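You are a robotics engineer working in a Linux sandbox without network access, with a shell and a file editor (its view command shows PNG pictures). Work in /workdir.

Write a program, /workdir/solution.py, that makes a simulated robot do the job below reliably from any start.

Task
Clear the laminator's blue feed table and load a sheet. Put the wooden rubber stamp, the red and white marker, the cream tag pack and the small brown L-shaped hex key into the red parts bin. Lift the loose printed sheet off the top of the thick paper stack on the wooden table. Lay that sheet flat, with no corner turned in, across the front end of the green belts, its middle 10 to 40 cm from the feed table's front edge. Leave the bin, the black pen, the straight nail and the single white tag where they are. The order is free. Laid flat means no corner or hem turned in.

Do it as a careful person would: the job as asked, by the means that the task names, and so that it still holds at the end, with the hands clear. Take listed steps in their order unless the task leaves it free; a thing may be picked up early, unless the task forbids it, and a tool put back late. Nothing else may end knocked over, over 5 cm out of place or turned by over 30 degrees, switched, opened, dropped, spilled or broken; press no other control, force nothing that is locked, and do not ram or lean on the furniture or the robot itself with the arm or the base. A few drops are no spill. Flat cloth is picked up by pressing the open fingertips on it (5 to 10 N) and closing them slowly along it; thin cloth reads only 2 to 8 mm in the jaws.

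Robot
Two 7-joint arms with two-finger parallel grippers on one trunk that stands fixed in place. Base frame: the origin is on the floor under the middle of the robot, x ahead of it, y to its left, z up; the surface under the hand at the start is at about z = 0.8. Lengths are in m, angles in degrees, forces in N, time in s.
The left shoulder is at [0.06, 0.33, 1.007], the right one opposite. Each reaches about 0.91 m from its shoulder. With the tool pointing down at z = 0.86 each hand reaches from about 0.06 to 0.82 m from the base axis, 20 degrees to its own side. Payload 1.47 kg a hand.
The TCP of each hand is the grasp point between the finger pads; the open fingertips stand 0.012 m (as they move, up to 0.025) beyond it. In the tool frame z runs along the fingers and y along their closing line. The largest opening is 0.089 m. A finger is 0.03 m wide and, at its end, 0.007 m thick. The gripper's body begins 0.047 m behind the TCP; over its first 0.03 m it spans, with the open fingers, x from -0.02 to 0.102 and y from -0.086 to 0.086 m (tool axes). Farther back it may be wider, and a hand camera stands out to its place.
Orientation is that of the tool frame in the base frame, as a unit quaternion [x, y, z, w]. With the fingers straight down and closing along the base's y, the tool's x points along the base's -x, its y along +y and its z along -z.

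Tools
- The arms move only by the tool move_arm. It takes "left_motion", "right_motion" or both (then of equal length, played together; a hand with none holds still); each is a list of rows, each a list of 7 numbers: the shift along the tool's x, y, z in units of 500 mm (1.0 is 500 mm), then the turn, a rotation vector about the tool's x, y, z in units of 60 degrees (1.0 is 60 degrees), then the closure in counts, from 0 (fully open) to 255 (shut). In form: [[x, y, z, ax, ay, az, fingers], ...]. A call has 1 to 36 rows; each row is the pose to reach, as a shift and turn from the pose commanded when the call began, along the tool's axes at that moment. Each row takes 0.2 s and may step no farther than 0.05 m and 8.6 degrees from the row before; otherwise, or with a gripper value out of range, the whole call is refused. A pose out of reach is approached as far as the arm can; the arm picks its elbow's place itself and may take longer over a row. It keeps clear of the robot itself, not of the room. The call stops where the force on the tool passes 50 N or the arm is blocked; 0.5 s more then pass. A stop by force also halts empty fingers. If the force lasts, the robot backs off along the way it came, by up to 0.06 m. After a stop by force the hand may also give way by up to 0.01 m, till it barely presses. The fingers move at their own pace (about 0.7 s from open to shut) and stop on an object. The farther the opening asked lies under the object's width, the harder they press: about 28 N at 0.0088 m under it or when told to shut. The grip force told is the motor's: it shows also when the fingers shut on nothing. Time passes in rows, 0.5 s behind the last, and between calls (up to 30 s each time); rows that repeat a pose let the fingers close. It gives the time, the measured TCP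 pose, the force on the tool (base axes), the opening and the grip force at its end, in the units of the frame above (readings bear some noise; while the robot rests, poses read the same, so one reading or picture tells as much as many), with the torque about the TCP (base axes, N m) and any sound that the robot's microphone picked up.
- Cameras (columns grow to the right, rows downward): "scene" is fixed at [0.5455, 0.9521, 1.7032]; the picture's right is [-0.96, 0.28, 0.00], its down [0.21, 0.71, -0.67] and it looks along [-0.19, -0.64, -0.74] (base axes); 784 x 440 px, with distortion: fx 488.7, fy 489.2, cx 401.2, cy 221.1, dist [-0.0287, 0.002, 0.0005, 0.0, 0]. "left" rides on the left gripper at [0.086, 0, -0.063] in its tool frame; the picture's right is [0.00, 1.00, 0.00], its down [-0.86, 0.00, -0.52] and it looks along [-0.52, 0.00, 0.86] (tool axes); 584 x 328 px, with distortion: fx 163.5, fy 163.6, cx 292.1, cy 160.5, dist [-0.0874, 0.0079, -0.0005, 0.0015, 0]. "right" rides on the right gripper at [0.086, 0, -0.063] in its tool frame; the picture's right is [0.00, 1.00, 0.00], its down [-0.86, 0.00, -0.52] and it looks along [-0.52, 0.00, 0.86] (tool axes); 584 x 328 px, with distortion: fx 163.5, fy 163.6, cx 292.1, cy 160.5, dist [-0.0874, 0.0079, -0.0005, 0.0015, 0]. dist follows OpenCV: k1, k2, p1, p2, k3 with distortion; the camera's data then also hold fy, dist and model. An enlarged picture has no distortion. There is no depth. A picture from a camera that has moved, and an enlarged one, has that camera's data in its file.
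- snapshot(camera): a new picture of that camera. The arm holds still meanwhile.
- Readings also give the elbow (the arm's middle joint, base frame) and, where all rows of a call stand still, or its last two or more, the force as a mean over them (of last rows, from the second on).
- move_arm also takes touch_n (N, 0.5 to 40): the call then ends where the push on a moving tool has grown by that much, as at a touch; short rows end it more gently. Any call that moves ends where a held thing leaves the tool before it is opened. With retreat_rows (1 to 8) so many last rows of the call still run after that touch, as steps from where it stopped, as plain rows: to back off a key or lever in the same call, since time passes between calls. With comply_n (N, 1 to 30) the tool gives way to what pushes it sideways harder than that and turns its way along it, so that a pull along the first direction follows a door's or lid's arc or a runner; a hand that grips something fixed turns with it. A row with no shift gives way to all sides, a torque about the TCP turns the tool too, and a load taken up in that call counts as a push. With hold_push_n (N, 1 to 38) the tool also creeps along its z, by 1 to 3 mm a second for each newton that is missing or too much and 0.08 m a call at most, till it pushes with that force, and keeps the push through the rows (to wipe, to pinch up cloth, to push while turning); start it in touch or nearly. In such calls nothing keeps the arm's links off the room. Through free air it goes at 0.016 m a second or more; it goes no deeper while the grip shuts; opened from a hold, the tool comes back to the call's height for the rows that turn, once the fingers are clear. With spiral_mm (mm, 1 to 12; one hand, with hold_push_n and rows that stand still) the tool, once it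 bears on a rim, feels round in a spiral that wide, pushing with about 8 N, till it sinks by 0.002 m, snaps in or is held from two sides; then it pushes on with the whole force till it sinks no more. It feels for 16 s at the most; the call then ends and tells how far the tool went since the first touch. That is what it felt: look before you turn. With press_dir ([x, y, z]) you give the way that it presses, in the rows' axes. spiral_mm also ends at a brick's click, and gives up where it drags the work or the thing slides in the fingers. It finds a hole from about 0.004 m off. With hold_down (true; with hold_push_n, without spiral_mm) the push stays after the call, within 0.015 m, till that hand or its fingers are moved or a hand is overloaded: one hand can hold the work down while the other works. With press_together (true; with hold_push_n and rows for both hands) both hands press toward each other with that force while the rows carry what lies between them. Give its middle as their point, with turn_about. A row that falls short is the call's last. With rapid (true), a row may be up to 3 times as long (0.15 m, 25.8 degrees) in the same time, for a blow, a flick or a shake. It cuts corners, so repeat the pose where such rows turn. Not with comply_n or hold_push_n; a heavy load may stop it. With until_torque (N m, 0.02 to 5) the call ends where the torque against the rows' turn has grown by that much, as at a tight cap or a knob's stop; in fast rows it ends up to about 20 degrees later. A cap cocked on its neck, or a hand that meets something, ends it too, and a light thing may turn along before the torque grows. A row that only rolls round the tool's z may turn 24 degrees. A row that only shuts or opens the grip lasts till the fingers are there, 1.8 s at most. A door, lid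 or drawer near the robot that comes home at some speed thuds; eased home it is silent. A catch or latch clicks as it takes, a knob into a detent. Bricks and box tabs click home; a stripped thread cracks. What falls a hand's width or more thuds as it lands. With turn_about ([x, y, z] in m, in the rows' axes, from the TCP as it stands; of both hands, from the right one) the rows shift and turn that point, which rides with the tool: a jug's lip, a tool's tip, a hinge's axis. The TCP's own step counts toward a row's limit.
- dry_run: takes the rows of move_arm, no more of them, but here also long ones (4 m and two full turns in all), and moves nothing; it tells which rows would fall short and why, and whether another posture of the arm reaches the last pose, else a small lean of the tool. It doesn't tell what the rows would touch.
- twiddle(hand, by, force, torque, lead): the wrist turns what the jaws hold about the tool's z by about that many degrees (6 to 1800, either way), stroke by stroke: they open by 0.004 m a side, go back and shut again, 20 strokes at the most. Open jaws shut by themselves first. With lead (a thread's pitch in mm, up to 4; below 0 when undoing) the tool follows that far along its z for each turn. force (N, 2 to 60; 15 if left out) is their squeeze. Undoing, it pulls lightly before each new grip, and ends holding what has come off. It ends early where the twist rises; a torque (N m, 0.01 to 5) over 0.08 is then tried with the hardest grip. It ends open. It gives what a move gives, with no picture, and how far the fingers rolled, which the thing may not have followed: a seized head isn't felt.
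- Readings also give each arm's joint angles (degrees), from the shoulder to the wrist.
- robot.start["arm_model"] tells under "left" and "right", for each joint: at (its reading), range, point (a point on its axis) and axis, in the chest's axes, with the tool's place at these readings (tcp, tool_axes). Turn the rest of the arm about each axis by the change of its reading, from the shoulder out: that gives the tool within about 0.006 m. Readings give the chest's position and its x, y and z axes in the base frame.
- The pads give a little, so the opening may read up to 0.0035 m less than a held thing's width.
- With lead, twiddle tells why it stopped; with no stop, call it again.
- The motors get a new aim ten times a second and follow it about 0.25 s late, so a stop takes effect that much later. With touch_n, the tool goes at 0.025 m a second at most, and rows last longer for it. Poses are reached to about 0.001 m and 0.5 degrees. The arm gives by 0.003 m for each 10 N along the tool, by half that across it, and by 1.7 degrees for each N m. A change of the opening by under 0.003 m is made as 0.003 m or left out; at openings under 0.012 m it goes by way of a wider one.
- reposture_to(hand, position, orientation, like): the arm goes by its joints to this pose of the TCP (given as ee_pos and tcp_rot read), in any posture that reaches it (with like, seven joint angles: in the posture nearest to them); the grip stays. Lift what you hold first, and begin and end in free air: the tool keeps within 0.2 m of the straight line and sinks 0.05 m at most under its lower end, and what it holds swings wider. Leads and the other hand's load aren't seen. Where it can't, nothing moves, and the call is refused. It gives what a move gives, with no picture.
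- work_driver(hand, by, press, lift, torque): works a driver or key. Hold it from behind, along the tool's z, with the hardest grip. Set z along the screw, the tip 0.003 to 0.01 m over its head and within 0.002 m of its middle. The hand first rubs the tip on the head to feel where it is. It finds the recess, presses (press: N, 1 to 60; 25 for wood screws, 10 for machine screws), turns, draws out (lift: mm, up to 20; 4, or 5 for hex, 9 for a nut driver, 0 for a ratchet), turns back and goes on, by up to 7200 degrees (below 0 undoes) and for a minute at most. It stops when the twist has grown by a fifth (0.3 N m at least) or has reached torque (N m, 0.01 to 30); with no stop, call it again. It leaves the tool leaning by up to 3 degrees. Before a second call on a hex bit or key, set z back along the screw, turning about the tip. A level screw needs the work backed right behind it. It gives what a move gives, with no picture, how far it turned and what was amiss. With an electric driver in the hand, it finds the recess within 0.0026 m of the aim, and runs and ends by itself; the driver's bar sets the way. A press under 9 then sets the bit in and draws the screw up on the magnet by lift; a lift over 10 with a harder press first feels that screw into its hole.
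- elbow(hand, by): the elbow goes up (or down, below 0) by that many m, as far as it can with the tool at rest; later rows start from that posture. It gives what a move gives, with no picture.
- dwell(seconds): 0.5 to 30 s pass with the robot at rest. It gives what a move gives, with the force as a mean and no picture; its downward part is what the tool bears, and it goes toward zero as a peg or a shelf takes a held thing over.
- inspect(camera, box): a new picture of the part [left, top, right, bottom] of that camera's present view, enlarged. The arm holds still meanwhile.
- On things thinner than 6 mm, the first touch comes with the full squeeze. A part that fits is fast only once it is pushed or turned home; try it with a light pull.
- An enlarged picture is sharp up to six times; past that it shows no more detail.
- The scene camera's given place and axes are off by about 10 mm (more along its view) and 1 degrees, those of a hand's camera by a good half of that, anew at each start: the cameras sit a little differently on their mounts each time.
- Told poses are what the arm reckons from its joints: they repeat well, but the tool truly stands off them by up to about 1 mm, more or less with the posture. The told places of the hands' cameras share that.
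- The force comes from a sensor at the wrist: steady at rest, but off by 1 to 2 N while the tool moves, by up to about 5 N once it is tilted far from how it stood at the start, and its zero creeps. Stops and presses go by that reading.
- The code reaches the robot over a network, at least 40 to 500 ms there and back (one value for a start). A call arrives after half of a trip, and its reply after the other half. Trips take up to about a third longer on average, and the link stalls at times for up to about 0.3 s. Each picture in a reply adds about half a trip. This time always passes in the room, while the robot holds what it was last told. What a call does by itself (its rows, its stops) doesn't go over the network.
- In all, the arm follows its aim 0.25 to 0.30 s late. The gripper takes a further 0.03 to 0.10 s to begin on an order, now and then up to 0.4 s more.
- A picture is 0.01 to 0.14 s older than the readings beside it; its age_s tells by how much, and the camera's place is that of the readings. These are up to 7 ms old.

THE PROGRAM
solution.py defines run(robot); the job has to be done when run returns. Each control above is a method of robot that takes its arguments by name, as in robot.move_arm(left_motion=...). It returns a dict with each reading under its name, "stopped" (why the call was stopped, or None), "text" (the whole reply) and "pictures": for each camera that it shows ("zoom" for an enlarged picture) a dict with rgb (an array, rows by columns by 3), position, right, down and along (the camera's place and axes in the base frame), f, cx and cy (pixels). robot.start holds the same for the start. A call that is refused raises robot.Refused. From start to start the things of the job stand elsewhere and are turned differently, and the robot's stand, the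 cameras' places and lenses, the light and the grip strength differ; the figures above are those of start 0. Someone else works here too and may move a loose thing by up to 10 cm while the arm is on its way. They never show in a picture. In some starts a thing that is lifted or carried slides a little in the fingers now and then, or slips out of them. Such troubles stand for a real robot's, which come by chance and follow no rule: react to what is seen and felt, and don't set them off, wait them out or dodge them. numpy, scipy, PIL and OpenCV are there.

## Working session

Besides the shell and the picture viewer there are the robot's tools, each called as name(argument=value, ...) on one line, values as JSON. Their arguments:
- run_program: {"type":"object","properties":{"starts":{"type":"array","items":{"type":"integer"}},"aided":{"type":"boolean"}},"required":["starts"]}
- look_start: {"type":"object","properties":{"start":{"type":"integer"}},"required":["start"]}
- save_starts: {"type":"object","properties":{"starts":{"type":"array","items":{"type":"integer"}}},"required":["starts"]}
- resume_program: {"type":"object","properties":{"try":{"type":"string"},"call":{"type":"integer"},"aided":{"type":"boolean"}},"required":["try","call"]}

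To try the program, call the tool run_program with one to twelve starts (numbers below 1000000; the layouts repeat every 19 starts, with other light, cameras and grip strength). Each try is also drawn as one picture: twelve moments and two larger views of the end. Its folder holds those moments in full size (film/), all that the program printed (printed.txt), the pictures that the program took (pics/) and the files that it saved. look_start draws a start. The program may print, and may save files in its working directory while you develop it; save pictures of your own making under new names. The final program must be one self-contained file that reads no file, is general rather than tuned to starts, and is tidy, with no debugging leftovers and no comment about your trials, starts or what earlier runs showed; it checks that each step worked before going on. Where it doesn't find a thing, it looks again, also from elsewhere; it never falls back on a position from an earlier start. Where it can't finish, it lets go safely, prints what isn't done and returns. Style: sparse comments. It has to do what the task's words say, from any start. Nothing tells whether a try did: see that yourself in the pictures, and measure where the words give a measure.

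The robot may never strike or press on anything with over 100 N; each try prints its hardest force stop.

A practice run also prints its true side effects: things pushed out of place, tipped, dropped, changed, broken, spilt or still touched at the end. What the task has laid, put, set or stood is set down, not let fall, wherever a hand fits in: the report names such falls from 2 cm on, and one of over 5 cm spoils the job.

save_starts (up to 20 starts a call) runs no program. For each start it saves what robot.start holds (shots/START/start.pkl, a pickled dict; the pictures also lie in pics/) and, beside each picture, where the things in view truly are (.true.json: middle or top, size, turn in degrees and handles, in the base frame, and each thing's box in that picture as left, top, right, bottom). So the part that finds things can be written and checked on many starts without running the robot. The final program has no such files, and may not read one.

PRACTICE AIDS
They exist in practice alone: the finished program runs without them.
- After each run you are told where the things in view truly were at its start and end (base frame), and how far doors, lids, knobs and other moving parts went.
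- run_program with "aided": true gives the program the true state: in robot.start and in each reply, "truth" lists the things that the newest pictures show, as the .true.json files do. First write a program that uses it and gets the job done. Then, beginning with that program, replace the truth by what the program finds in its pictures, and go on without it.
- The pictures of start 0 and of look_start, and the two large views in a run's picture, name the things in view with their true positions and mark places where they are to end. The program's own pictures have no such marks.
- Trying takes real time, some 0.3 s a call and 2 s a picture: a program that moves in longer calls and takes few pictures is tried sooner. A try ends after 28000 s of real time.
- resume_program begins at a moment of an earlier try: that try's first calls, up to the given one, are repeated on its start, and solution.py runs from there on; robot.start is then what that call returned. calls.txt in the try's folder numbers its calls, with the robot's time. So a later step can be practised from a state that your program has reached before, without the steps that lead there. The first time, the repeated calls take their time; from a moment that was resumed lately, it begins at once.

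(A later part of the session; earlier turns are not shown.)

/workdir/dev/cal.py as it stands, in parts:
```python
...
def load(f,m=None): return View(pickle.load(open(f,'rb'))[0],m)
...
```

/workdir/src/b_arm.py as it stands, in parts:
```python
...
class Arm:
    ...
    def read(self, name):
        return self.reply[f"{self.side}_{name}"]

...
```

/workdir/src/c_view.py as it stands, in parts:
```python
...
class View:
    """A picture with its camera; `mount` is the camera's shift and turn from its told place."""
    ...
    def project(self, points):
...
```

run_program(starts=[13,1,0,5,16,14,8,2], aided=true)

```text
start 13: the program ran to its end; ended at 23 s after 17 calls; force stops 0; side effects: none; picture: runs/006_start13/film.png
truly, at the start (base frame, m): rubber stamp middle [0.522, 0.218, 0.84], turned 151.0 degrees; parts bin middle [0.78, 0.06, 0.864], turned 0.0 degrees; hex key middle [0.363, 0.067, 0.803], turned -172.0 degrees; outsize tag pack middle [0.493, 0.125, 0.819], turned -165.0 degrees; marker pen middle [0.555, -0.089, 0.809], turned -27.0 degrees; printed sheet middle [0.445, 0.661, 1.048], its own corners [[0.25, 0.855, 1.048], [0.341, 0.407, 1.048], [0.64, 0.468, 1.048], [0.549, 0.916, 1.048]], 100% lying open; feed belts top [0.49, 0.065, 0.802], turned -90.0 degrees; front belt roller middle [0.304, 0.066, 0.774], turned to 0.0 degrees (shut 0.0, open 360.0)
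truly, at the end (base frame, m): rubber stamp middle [0.522, 0.218, 0.84], turned 151.0 degrees; parts bin middle [0.78, 0.06, 0.864], turned 0.0 degrees; hex key middle [0.363, 0.067, 0.803], turned -172.0 degrees; outsize tag pack middle [0.493, 0.125, 0.819], turned -165.0 degrees; marker pen middle [0.555, -0.089, 0.809], turned -27.0 degrees; printed sheet middle [0.445, 0.661, 1.048], its own corners [[0.25, 0.855, 1.048], [0.341, 0.407, 1.048], [0.64, 0.468, 1.048], [0.549, 0.916, 1.048]], 100% lying open; feed belts top [0.49, 0.065, 0.802], turned -90.0 degrees; front belt roller middle [0.304, 0.066, 0.774], turned to 0.0 degrees (shut 0.0, open 360.0); pen cap middle [0.601, 0.343, 0.805], turned -89.0 degrees; side guide middle [0.626, 0.347, 0.823], slid to 0.0 (shut 0.0, open 0.03); blank tag middle [0.537, 0.361, 0.8], its own corners [[0.484, 0.371, 0.8], [0.493, 0.33, 0.8], [0.589, 0.351, 0.8], [0.58, 0.392, 0.8]], 100% lying open; pen middle [0.649, 0.343, 0.804], turned -89.0 degrees; guide clamp screw middle [0.55, 0.438, 0.859], turned to 0.0 degrees (shut 0.0, open 180.0)
truly, parts that move: front belt roller turns from 0 (shut) to 360 (open) degrees: 0 at the start, 0 to 0 on the way, 0 at the end; side guide slides from 0 (shut) to 30 (open) mm: 0 at the start, 0 to 0 on the way, 0 at the end; guide clamp screw turns from 0 (shut) to 180 (open) degrees: 0 at the start, 0 to 0 on the way, 0 at the end

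start 1: the program ran to its end; ended at 28 s after 17 calls; force stops 0; side effects: none; picture: runs/006_start1/film.png
truly, at the start (base frame, m): rubber stamp middle [0.5, 0.326, 0.84], turned -81.0 degrees; parts bin middle [0.73, 0.21, 0.864], turned 0.0 degrees; hex key middle [0.587, 0.32, 0.803], turned -29.0 degrees; outsize tag pack middle [0.322, 0.209, 0.819], turned -11.0 degrees; marker pen middle [0.468, 0.05, 0.809], turned 161.0 degrees; printed sheet middle [0.395, 0.811, 1.048], its own corners [[0.2, 1.005, 1.048], [0.291, 0.557, 1.048], [0.59, 0.618, 1.048], [0.499, 1.066, 1.048]], 100% lying open; feed belts top [0.44, 0.215, 0.802], turned -90.0 degrees
truly, at the end (base frame, m): rubber stamp middle [0.5, 0.326, 0.84], turned -81.0 degrees; parts bin middle [0.73, 0.21, 0.864], turned 0.0 degrees; hex key middle [0.587, 0.32, 0.803], turned -29.0 degrees; outsize tag pack middle [0.322, 0.209, 0.819], turned -11.0 degrees; marker pen middle [0.468, 0.05, 0.809], turned 161.0 degrees; printed sheet middle [0.395, 0.811, 1.048], its own corners [[0.2, 1.005, 1.048], [0.291, 0.557, 1.048], [0.59, 0.618, 1.048], [0.499, 1.066, 1.048]], 100% lying open; feed belts top [0.44, 0.215, 0.802], turned -90.0 degrees; front belt roller middle [0.254, 0.216, 0.774], turned to 0.0 degrees (shut 0.0, open 360.0); pen cap middle [0.551, 0.493, 0.805], turned -89.0 degrees; side guide middle [0.576, 0.497, 0.823], slid to 0.0 (shut 0.0, open 0.03); blank tag middle [0.487, 0.511, 0.8], its own corners [[0.434, 0.521, 0.8], [0.443, 0.48, 0.8], [0.539, 0.501, 0.8], [0.53, 0.542, 0.8]], 100% lying open; pen middle [0.599, 0.493, 0.804], turned -89.0 degrees; nail middle [0.592, 0.53, 0.801], turned -32.0 degrees; guide clamp screw middle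 [0.5, 0.588, 0.859], turned to 0.0 degrees (shut 0.0, open 180.0)
truly, parts that move: front belt roller turns from 0 (shut) to 360 (open) degrees: 0 at the start, 0 to 0 on the way, 0 at the end; side guide slides from 0 (shut) to 30 (open) mm: 0 at the start, 0 to 0 on the way, 0 at the end; guide clamp screw turns from 0 (shut) to 180 (open) degrees: 0 at the start, 0 to 0 on the way, 0 at the end

start 0: the program ran to its end; ended at 24 s after 17 calls; force stops 0; side effects: none; picture: runs/006_start0/film.png
truly, at the start (base frame, m): rubber stamp middle [0.51, -0.108, 0.84], turned -102.0 degrees; parts bin middle [0.73, 0.11, 0.864], turned 0.0 degrees; hex key middle [0.545, 0.225, 0.803], turned 74.0 degrees; outsize tag pack middle [0.335, -0.037, 0.819], turned -83.0 degrees; marker pen middle [0.44, -0.02, 0.809], turned 0.0 degrees; printed sheet middle [0.395, 0.711, 1.048], its own corners [[0.2, 0.905, 1.048], [0.291, 0.457, 1.048], [0.59, 0.518, 1.048], [0.499, 0.966, 1.048]], 100% lying open; feed belts top [0.44, 0.115, 0.802], turned -90.0 degrees
truly, at the end (base frame, m): rubber stamp middle [0.51, -0.108, 0.84], turned -102.0 degrees; parts bin middle [0.73, 0.11, 0.864], turned 0.0 degrees; hex key middle [0.545, 0.225, 0.803], turned 74.0 degrees; outsize tag pack middle [0.335, -0.037, 0.819], turned -83.0 degrees; marker pen middle [0.44, -0.02, 0.809], turned 0.0 degrees; printed sheet middle [0.395, 0.711, 1.048], its own corners [[0.2, 0.905, 1.048], [0.291, 0.457, 1.048], [0.59, 0.518, 1.048], [0.499, 0.966, 1.048]], 100% lying open; feed belts top [0.44, 0.115, 0.802], turned -90.0 degrees; front belt roller middle [0.254, 0.116, 0.774], turned to 0.0 degrees (shut 0.0, open 360.0); pen cap middle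 [0.551, 0.393, 0.805], turned -89.0 degrees; side guide middle [0.575, 0.397, 0.823], slid to 0.0 (shut 0.0, open 0.03); blank tag middle [0.486, 0.411, 0.8], its own corners [[0.434, 0.421, 0.8], [0.443, 0.38, 0.8], [0.539, 0.401, 0.8], [0.53, 0.442, 0.8]], 100% lying open; pen middle [0.599, 0.393, 0.804], turned -89.0 degrees; guide clamp screw middle [0.5, 0.488, 0.859], turned to 0.0 degrees (shut 0.0, open 180.0)
truly, parts that move: front belt roller turns from 0 (shut) to 360 (open) degrees: 0 at the start, 0 to 0 on the way, 0 at the end; side guide slides from 0 (shut) to 30 (open) mm: 0 at the start, 0 to 0 on the way, 0 at the end; guide clamp screw turns from 0 (shut) to 180 (open) degrees: 0 at the start, 0 to 0 on the way, 0 at the end

start 5: the program ran to its end; ended at 29 s after 17 calls; force stops 0; side effects: none; picture: runs/006_start5/film.png
truly, at the start (base frame, m): rubber stamp middle [0.502, 0.271, 0.84], turned -150.0 degrees; parts bin middle [0.73, 0.16, 0.864], turned 0.0 degrees; hex key middle [0.423, 0.274, 0.803], turned -165.0 degrees; outsize tag pack middle [0.367, 0.372, 0.819], turned 165.0 degrees; marker pen middle [0.381, 0.019, 0.809], turned -6.0 degrees; printed sheet middle [0.395, 0.761, 1.048], its own corners [[0.2, 0.955, 1.048], [0.291, 0.507, 1.048], [0.59, 0.568, 1.048], [0.499, 1.016, 1.048]], 100% lying open; feed belts top [0.44, 0.165, 0.802], turned -90.0 degrees; printed sheet bundle middle [0.394, 0.791, 1.032], turned -79.0 degrees; printed sheet bundle middle [0.395, 0.791, 1.009], turned -78.0 degrees; printed sheet bundle middle [0.396, 0.791, 0.987], turned -79.0 degrees; printed sheet bundle middle [0.395, 0.792, 0.964], turned -79.0 degrees; guide clamp screw middle [0.5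, 0.538, 0.859], turned to 0.0 degrees (shut 0.0, open 180.0); printed sheet bundle middle [0.395, 0.791, 0.941], turned -79.0 degrees; front belt roller middle [0.254, 0.166, 0.774], turned to 0.0 degrees (shut 0.0, open 360.0); blank tag middle [0.486, 0.461, 0.8], its own corners [[0.434, 0.471, 0.8], [0.443, 0.43, 0.8], [0.539, 0.451, 0.8], [0.53, 0.492, 0.8]], 100% lying open
truly, at the end (base frame, m): rubber stamp middle [0.502, 0.271, 0.84], turned -150.0 degrees; parts bin middle [0.73, 0.16, 0.864], turned 0.0 degrees; hex key middle [0.423, 0.274, 0.803], turned -165.0 degrees; outsize tag pack middle [0.367, 0.372, 0.819], turned 165.0 degrees; marker pen middle [0.381, 0.019, 0.809], turned -6.0 degrees; printed sheet middle [0.395, 0.761, 1.048], its own corners [[0.2, 0.955, 1.048], [0.291, 0.507, 1.048], [0.59, 0.568, 1.048], [0.499, 1.016, 1.048]], 100% lying open; feed belts top [0.44, 0.165, 0.802], turned -90.0 degrees; front belt roller middle [0.254, 0.166, 0.774], turned to 0.0 degrees (shut 0.0, open 360.0); pen cap middle [0.551, 0.443, 0.805], turned -89.0 degrees; side guide middle [0.575, 0.447, 0.823], slid to 0.0 (shut 0.0, open 0.03); blank tag middle [0.486, 0.461, 0.8], its own corners [[0.434, 0.471, 0.8], [0.443, 0.43, 0.8], [0.539, 0.451, 0.8], [0.53, 0.492, 0.8]], 100% lying open; pen middle [0.599, 0.443, 0.804], turned -89.0 degrees; nail middle [0.592, 0.481, 0.801], turned -32.0 degrees; guide clamp screw middle [0.5, 0.538, 0.859], turned to 0.0 degrees (shut 0.0, open 180.0)
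truly, parts that move: guide clamp screw turns from 0 (shut) to 180 (open) degrees: 0 at the start, 0 to 0 on the way, 0 at the end; front belt roller turns from 0 (shut) to 360 (open) degrees: 0 at the start, 0 to 0 on the way, 0 at the end; side guide slides from 0 (shut) to 30 (open) mm: 0 at the start, 0 to 0 on the way, 0 at the end

start 16: the program ran to its end; ended at 30 s after 17 calls; force stops 0; side effects: none; picture: runs/006_start16/film.png
truly, at the start (base frame, m): rubber stamp middle [0.53, 0.12, 0.84], turned -90.0 degrees; parts bin middle [0.73, 0.16, 0.864], turned 0.0 degrees; hex key middle [0.432, 0.158, 0.803], turned -90.0 degrees; outsize tag pack middle [0.32, 0.22, 0.819], turned -90.0 degrees; marker pen middle [0.44, 0.03, 0.809], turned 0.0 degrees; printed sheet middle [0.395, 0.761, 1.048], its own corners [[0.2, 0.955, 1.048], [0.291, 0.507, 1.048], [0.59, 0.568, 1.048], [0.499, 1.016, 1.048]], 100% lying open; feed belts top [0.44, 0.165, 0.802], turned -90.0 degrees; front belt roller middle [0.254, 0.166, 0.774], turned to 0.0 degrees (shut 0.0, open 360.0)
truly, at the end (base frame, m): rubber stamp middle [0.53, 0.12, 0.84], turned -90.0 degrees; parts bin middle [0.73, 0.16, 0.864], turned 0.0 degrees; hex key middle [0.432, 0.158, 0.803], turned -90.0 degrees; outsize tag pack middle [0.32, 0.22, 0.819], turned -90.0 degrees; marker pen middle [0.44, 0.03, 0.809], turned 0.0 degrees; printed sheet middle [0.395, 0.761, 1.048], its own corners [[0.2, 0.955, 1.048], [0.291, 0.507, 1.048], [0.59, 0.568, 1.048], [0.499, 1.016, 1.048]], 100% lying open; feed belts top [0.44, 0.165, 0.802], turned -90.0 degrees; front belt roller middle [0.254, 0.166, 0.774], turned to 0.0 degrees (shut 0.0, open 360.0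); pen cap middle [0.551, 0.443, 0.805], turned -89.0 degrees; side guide middle [0.575, 0.447, 0.823], slid to 0.0 (shut 0.0, open 0.03); blank tag middle [0.486, 0.461, 0.8], its own corners [[0.434, 0.471, 0.8], [0.443, 0.43, 0.8], [0.539, 0.451, 0.8], [0.53, 0.492, 0.8]], 100% lying open; pen middle [0.599, 0.443, 0.804], turned -89.0 degrees; nail middle [0.592, 0.481, 0.801], turned -32.0 degrees; guide clamp screw middle [0.5, 0.538, 0.859], turned to 0.0 degrees (shut 0.0, open 180.0)
truly, parts that move: front belt roller turns from 0 (shut) to 360 (open) degrees: 0 at the start, 0 to 0 on the way, 0 at the end; side guide slides from 0 (shut) to 30 (open) mm: 0 at the start, 0 to 0 on the way, 0 at the end; guide clamp screw turns from 0 (shut) to 180 (open) degrees: 0 at the start, 0 to 0 on the way, 0 at the end

start 14: the program ran to its end; ended at 28 s after 17 calls; force stops 0; side effects: none; picture: runs/006_start14/film.png
truly, at the start (base frame, m): rubber stamp middle [0.492, 0.156, 0.84], turned 6.0 degrees; parts bin middle [0.73, 0.16, 0.864], turned 0.0 degrees; hex key middle [0.444, 0.373, 0.803], turned -96.0 degrees; outsize tag pack middle [0.394, 0.22, 0.819], turned 22.0 degrees; marker pen middle [0.548, 0.03, 0.809], turned 1.0 degrees; printed sheet middle [0.395, 0.761, 1.048], its own corners [[0.2, 0.955, 1.048], [0.291, 0.507, 1.048], [0.59, 0.568, 1.048], [0.499, 1.016, 1.048]], 100% lying open; feed belts top [0.44, 0.165, 0.802], turned -90.0 degrees
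truly, at the end (base frame, m): rubber stamp middle [0.492, 0.156, 0.84], turned 6.0 degrees; parts bin middle [0.73, 0.16, 0.864], turned 0.0 degrees; hex key middle [0.444, 0.373, 0.803], turned -96.0 degrees; outsize tag pack middle [0.394, 0.22, 0.819], turned 22.0 degrees; marker pen middle [0.548, 0.03, 0.809], turned 1.0 degrees; printed sheet middle [0.395, 0.761, 1.048], its own corners [[0.2, 0.955, 1.048], [0.291, 0.507, 1.048], [0.59, 0.568, 1.048], [0.499, 1.016, 1.048]], 100% lying open; feed belts top [0.44, 0.165, 0.802], turned -90.0 degrees; front belt roller middle [0.254, 0.166, 0.774], turned to 0.0 degrees (shut 0.0, open 360.0); pen cap middle [0.551, 0.443, 0.805], turned -89.0 degrees; side guide middle [0.575, 0.447, 0.823], slid to 0.0 (shut 0.0, open 0.03); blank tag middle [0.486, 0.461, 0.8], its own corners [[0.434, 0.471, 0.8], [0.443, 0.43, 0.8], [0.539, 0.451, 0.8], [0.53, 0.492, 0.8]], 100% lying open; pen middle [0.599, 0.443, 0.804], turned -89.0 degrees; guide clamp screw middle [0.5, 0.538, 0.859], turned to 0.0 degrees (shut 0.0, open 180.0)
truly, parts that move: front belt roller turns from 0 (shut) to 360 (open) degrees: 0 at the start, 0 to 0 on the way, 0 at the end; side guide slides from 0 (shut) to 30 (open) mm: 0 at the start, 0 to 0 on the way, 0 at the end; guide clamp screw turns from 0 (shut) to 180 (open) degrees: 0 at the start, 0 to 0 on the way, 0 at the end

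start 8: the program ran to its end; ended at 28 s after 17 calls; force stops 0; side effects: none; picture: runs/006_start8/film.png
truly, at the start (base frame, m): rubber stamp middle [0.53, 0.07, 0.84], turned -90.0 degrees; parts bin middle [0.73, 0.11, 0.864], turned 0.0 degrees; hex key middle [0.432, 0.107, 0.803], turned -90.0 degrees; outsize tag pack middle [0.32, 0.17, 0.819], turned -90.0 degrees; marker pen middle [0.44, -0.02, 0.809], turned 0.0 degrees; printed sheet middle [0.395, 0.711, 1.048], its own corners [[0.2, 0.905, 1.048], [0.291, 0.457, 1.048], [0.59, 0.518, 1.048], [0.499, 0.966, 1.048]], 100% lying open; feed belts top [0.44, 0.115, 0.802], turned -90.0 degrees; guide clamp screw middle [0.5, 0.488, 0.859], turned to 0.0 degrees (shut 0.0, open 180.0)
truly, at the end (base frame, m): rubber stamp middle [0.53, 0.07, 0.84], turned -90.0 degrees; parts bin middle [0.73, 0.11, 0.864], turned 0.0 degrees; hex key middle [0.432, 0.107, 0.803], turned -90.0 degrees; outsize tag pack middle [0.32, 0.17, 0.819], turned -90.0 degrees; marker pen middle [0.44, -0.02, 0.809], turned 0.0 degrees; printed sheet middle [0.395, 0.711, 1.048], its own corners [[0.2, 0.905, 1.048], [0.291, 0.457, 1.048], [0.59, 0.518, 1.048], [0.499, 0.966, 1.048]], 100% lying open; feed belts top [0.44, 0.115, 0.802], turned -90.0 degrees; front belt roller middle [0.254, 0.116, 0.774], turned to 0.0 degrees (shut 0.0, open 360.0); pen cap middle [0.551, 0.393, 0.805], turned -89.0 degrees; side guide middle [0.576, 0.397, 0.823], slid to 0.0 (shut 0.0, open 0.03); blank tag middle [0.487, 0.411, 0.8], its own corners [[0.434, 0.421, 0.8], [0.443, 0.38, 0.8], [0.539, 0.401, 0.8], [0.53, 0.442, 0.8]], 100% lying open; pen middle [0.599, 0.393, 0.804], turned -89.0 degrees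; guide clamp screw middle [0.5, 0.488, 0.859], turned to 0.0 degrees (shut 0.0, open 180.0)
truly, parts that move: guide clamp screw turns from 0 (shut) to 180 (open) degrees: 0 at the start, 0 to 0 on the way, 0 at the end; front belt roller turns from 0 (shut) to 360 (open) degrees: 0 at the start, 0 to 0 on the way, 0 at the end; side guide slides from 0 (shut) to 30 (open) mm: 0 at the start, 0 to 0 on the way, 0 at the end

start 2: the program ran to its end; ended at 25 s after 17 calls; force stops 0; side effects: none; picture: runs/006_start2/film.png
truly, at the start (base frame, m): rubber stamp middle [0.509, 0.171, 0.84], turned -124.0 degrees; parts bin middle [0.73, 0.11, 0.864], turned 0.0 degrees; hex key middle [0.501, 0.019, 0.803], turned 103.0 degrees; outsize tag pack middle [0.326, 0.111, 0.819], turned 101.0 degrees; marker pen middle [0.403, -0.043, 0.809], turned -14.0 degrees; printed sheet middle [0.395, 0.711, 1.048], its own corners [[0.2, 0.905, 1.048], [0.291, 0.457, 1.048], [0.59, 0.518, 1.048], [0.499, 0.966, 1.048]], 100% lying open; feed belts top [0.44, 0.115, 0.802], turned -90.0 degrees; guide clamp screw middle [0.5, 0.488, 0.859], turned to 0.0 degrees (shut 0.0, open 180.0); blank tag middle [0.487, 0.411, 0.8], its own corners [[0.434, 0.421, 0.8], [0.443, 0.38, 0.8], [0.539, 0.401, 0.8], [0.53, 0.442, 0.8]], 100% lying open; pen cap middle [0.551, 0.393, 0.805], turned -89.0 degrees; side guide middle [0.576, 0.397, 0.823], slid to 0.0 (shut 0.0, open 0.03); printed sheet bundle middle [0.394, 0.741, 1.032], turned -79.0 degrees
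truly, at the end (base frame, m): rubber stamp middle [0.509, 0.171, 0.84], turned -124.0 degrees; parts bin middle [0.73, 0.11, 0.864], turned 0.0 degrees; hex key middle [0.501, 0.019, 0.803], turned 103.0 degrees; outsize tag pack middle [0.326, 0.111, 0.819], turned 101.0 degrees; marker pen middle [0.403, -0.043, 0.809], turned -14.0 degrees; printed sheet middle [0.395, 0.711, 1.048], its own corners [[0.2, 0.905, 1.048], [0.291, 0.457, 1.048], [0.59, 0.518, 1.048], [0.499, 0.966, 1.048]], 100% lying open; feed belts top [0.44, 0.115, 0.802], turned -90.0 degrees; front belt roller middle [0.254, 0.116, 0.774], turned to 0.0 degrees (shut 0.0, open 360.0); pen cap middle [0.551, 0.393, 0.805], turned -89.0 degrees; side guide middle [0.576, 0.397, 0.823], slid to 0.0 (shut 0.0, open 0.03); blank tag middle [0.487, 0.411, 0.8], its own corners [[0.434, 0.421, 0.8], [0.443, 0.38, 0.8], [0.539, 0.401, 0.8], [0.53, 0.442, 0.8]], 100% lying open; pen middle [0.599, 0.393, 0.804], turned -89.0 degrees; guide clamp screw middle [0.5, 0.488, 0.859], turned to 0.0 degrees (shut 0.0, open 180.0)
truly, parts that move: guide clamp screw turns from 0 (shut) to 180 (open) degrees: 0 at the start, 0 to 0 on the way, 0 at the end; side guide slides from 0 (shut) to 30 (open) mm: 0 at the start, 0 to 0 on the way, 0 at the end; front belt roller turns from 0 (shut) to 360 (open) degrees: 0 at the start, 0 to 0 on the way, 0 at the end
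```

```bash
cd /workdir; cat runs/006_start13/log.txt runs/006_start1/log.txt; cat > dev/g4.py <<'E'
import pickle,cv2,numpy as np
rows=[]
for i,ks in [(13,['Az0','Az1','Bz0','Cz0']),(13,['A','C','S1','S2']),(16,['Az0','Az1','Bz0','Cz0']),(14,['Az1','Bz0','S1','S2']),(5,['Az1','Bz0','S1','D'])]:
    D=pickle.load(open(f'/workdir/runs/006_start{i}/D.pkl','rb'))
    print([D[k][0]['rgb'].shape for k in ks])
    rows.append(np.hstack([cv2.resize(D[k][0]['rgb'],(400,225),interpolation=cv2.INTER_AREA) for k in ks]))
cv2.imwrite('/workdir/m.png',np.vstack(rows)[:,:,::-1])
E
python3 dev/g4.py
```

```text
True
True [21.5, 7.0, 8.1, 87.8, 16.8, 75.8, -63.3]
True [28.0, 11.6, -2.5, 101.0, -15.1, 34.4, 25.7]
True [37.4, 8.8, -9.0, 81.7, -16.5, 99.0, 117.1]
True [37.8, -15.8, -31.8, 80.2, -10.2, 92.9, 3.0]
True [41.9, 3.7, -38.9, 65.0, 2.7, 112.1, -76.1]
True [53.2, 6.3, -22.6, 104.5, 2.5, 70.0, -120.4]
True
True [40.8, -14.3, -23.5, 109.1, 13.8, 78.2, -74.7]
True [22.9, -6.9, -10.6, 123.7, -4.8, 28.1, 5.6]
True [8.1, -12.3, 4.9, 106.3, -18.1, 90.6, 103.4]
True [22.9, -17.4, -39.3, 79.2, -5.1, 95.0, -18.5]
True [40.8, -8.7, -47.9, 74.7, -7.0, 110.9, -89.3]
True [59.7, -19.4, -38.1, 126.6, -12.5, 69.5, -122.2]
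[(327, 584, 3), (327, 584, 3), (327, 584, 3), (327, 584, 3)]
[(328, 584, 3), (328, 584, 3), (328, 584, 3), (328, 584, 3)]
[(327, 584, 3), (327, 584, 3), (327, 584, 3), (327, 584, 3)]
[(327, 584, 3), (327, 584, 3), (328, 584, 3), (328, 584, 3)]
[(327, 584, 3), (327, 584, 3), (328, 584, 3), (328, 584, 3)]
```

View /workdir/m.png

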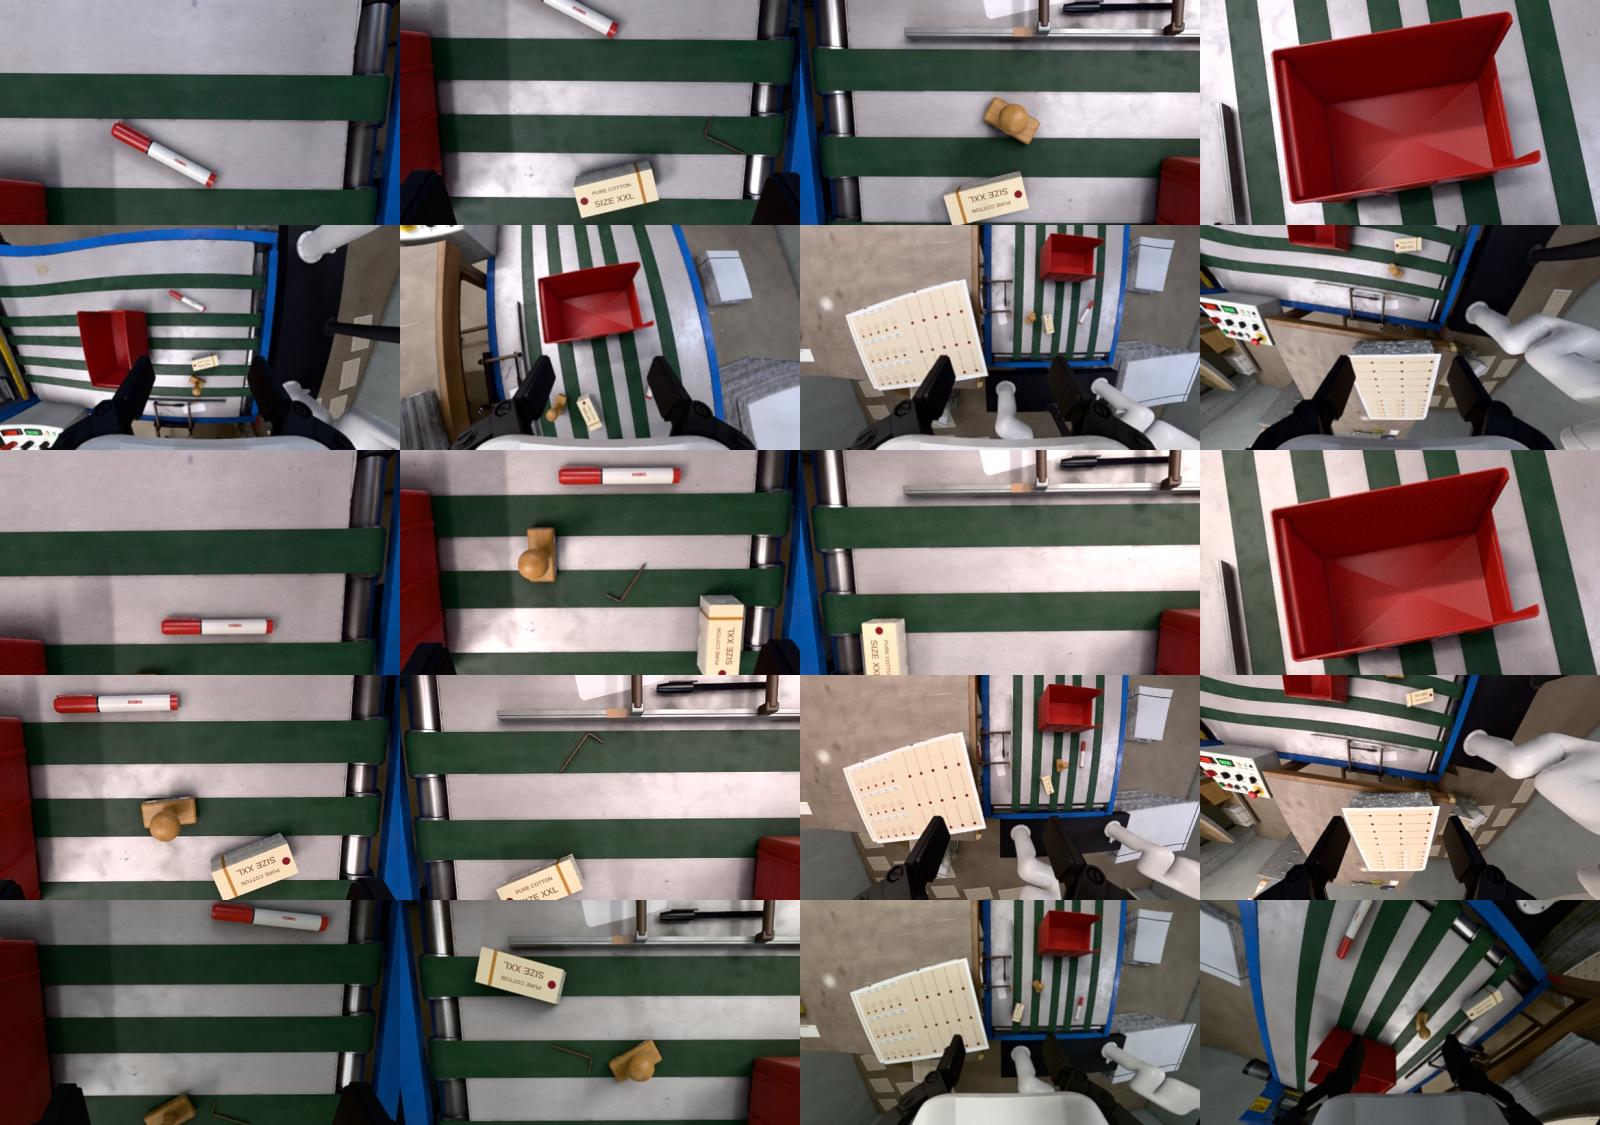

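```bash
cd /workdir; cat > dev/col.py <<'E'
exec(open('/workdir/src/a_head.py').read()+open('/workdir/src/c_view.py').read())
import pickle,glob
np.set_printoptions(precision=2,suppress=True,linewidth=220)
for f in sorted(glob.glob('/workdir/runs/006_*/D.pkl')):
    D=pickle.load(open(f,'rb')); T=D['truth']; x0,y0,_=T['feed belts']['top']
    def col(k,P,r=2):
        v=View(D[k][0]); u=v.project(P).round().astype(int).reshape(-1,2)
        u=u[(u>r).all(1)&(u[:,0]<v.w-r)&(u[:,1]<v.h-r)]
        if not len(u): return np.zeros(3)
        return np.median(np.vstack([v.rgb[b-r:b+r+1,a-r:a+r+1].reshape(-1,3) for a,b in u]),0)
    plate=np.array([[x0+dx,y0+dy,0.8] for dx in np.linspace(-0.13,0.15,9) for dy in(-0.16,-0.045,0.055,0.16)])
    belt=np.array([[x0+dx,y0+dy,0.8] for dx in np.linspace(-0.13,0.15,9) for dy in(-0.22,-0.09,0,0.107,0.21)])
    ch=lambda c: '(%3d %.2f %.2f)'%(c[1],c[0]/max(c[1],1),c[2]/max(c[1],1))
    print(f[-16:-6],'plate',*[ch(col(k,plate,1)) for k in('A','Az1','Bz0','C','S1','D')])
    print('   belt',ch(col('Az1',belt)),ch(col('A',belt,1)),'pack',*[ch(col(k,np.add(T['outsize tag pack']['centre'],[0,0,0.018]),3)) for k in('A','B')],'wood',ch(col('A',T['rubber stamp']['handles'],1)),'bin',ch(col('Cz0',T['parts bin']['centre'],20)),'sheet',ch(col('S1',T['printed sheet']['centre'],20)))
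E
python3 dev/col.py
```

```text
006_start0 plate (148 1.05 0.97) (148 1.05 0.97) (152 1.03 1.00) (138 1.04 1.00) (155 1.03 1.01) (175 1.05 0.99)
   belt ( 51 0.63 0.71) ( 50 0.62 0.70) pack (148 1.09 0.82) (156 1.10 0.84) wood ( 94 1.41 0.54) bin ( 35 3.37 0.91) sheet (195 1.08 0.86)
006_start1 plate (149 0.98 1.06) (152 0.97 1.07) (150 0.96 1.06) (129 0.98 1.07) (153 0.96 1.07) (156 0.96 1.06)
   belt ( 57 0.54 0.82) ( 54 0.52 0.83) pack (175 1.03 0.88) (151 1.02 0.87) wood ( 68 1.31 0.47) bin ( 30 3.63 1.10) sheet (191 1.02 0.92)
06_start13 plate (177 1.04 1.04) (169 1.04 1.05) (178 1.07 1.04) (149 1.05 1.03) (166 1.02 1.05) (182 1.04 1.04)
   belt ( 62 0.63 0.79) ( 66 0.67 0.80) pack (221 1.09 0.88) (209 1.08 0.88) wood (132 1.35 0.66) bin ( 48 3.00 1.02) sheet (214 1.08 0.91)
06_start14 plate (191 1.09 0.99) (180 1.09 1.01) (195 1.09 0.98) (181 1.08 0.99) (178 1.08 1.01) (202 1.09 0.98)
   belt ( 67 0.78 0.76) ( 69 0.74 0.75) pack (221 1.14 0.84) (225 1.12 0.84) wood (117 1.44 0.56) bin ( 60 2.75 0.97) sheet (220 1.13 0.88)
06_start16 plate (201 1.09 0.98) (186 1.09 0.99) (205 1.08 1.00) (168 1.09 0.99) (181 1.08 1.00) (197 1.09 1.00)
   belt ( 68 0.69 0.74) ( 72 0.71 0.76) pack (225 1.13 0.83) (205 1.14 0.82) wood (133 1.42 0.60) bin ( 42 3.33 0.98) sheet (224 1.12 0.88)
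006_start2 plate (178 1.05 1.00) (164 1.05 1.00) (165 1.05 0.99) (163 1.06 1.01) (184 1.04 1.00) (183 1.06 0.94)
   belt ( 58 0.66 0.72) ( 63 0.63 0.70) pack (204 1.11 0.82) (189 1.12 0.83) wood (123 1.37 0.59) bin ( 41 3.39 0.93) sheet (229 1.10 0.86)
006_start5 plate (149 1.01 0.99) (127 1.02 0.99) (152 1.01 0.99) (117 1.02 0.99) (147 1.01 1.01) (137 1.06 0.99)
   belt ( 42 0.52 0.62) ( 50 0.56 0.64) pack (155 1.08 0.81) (162 1.09 0.81) wood (119 1.29 0.61) bin ( 33 3.58 0.85) sheet (189 1.06 0.86)
006_start8 plate (166 0.98 1.05) (151 0.97 1.05) (153 0.99 1.03) (129 0.98 1.03) (162 0.98 1.06) (137 0.99 1.04)
   belt ( 53 0.49 0.79) ( 59 0.53 0.81) pack (192 1.04 0.91) (174 1.02 0.87) wood ( 66 1.41 0.38) bin ( 31 3.65 1.10) sheet (206 1.03 0.91)
```

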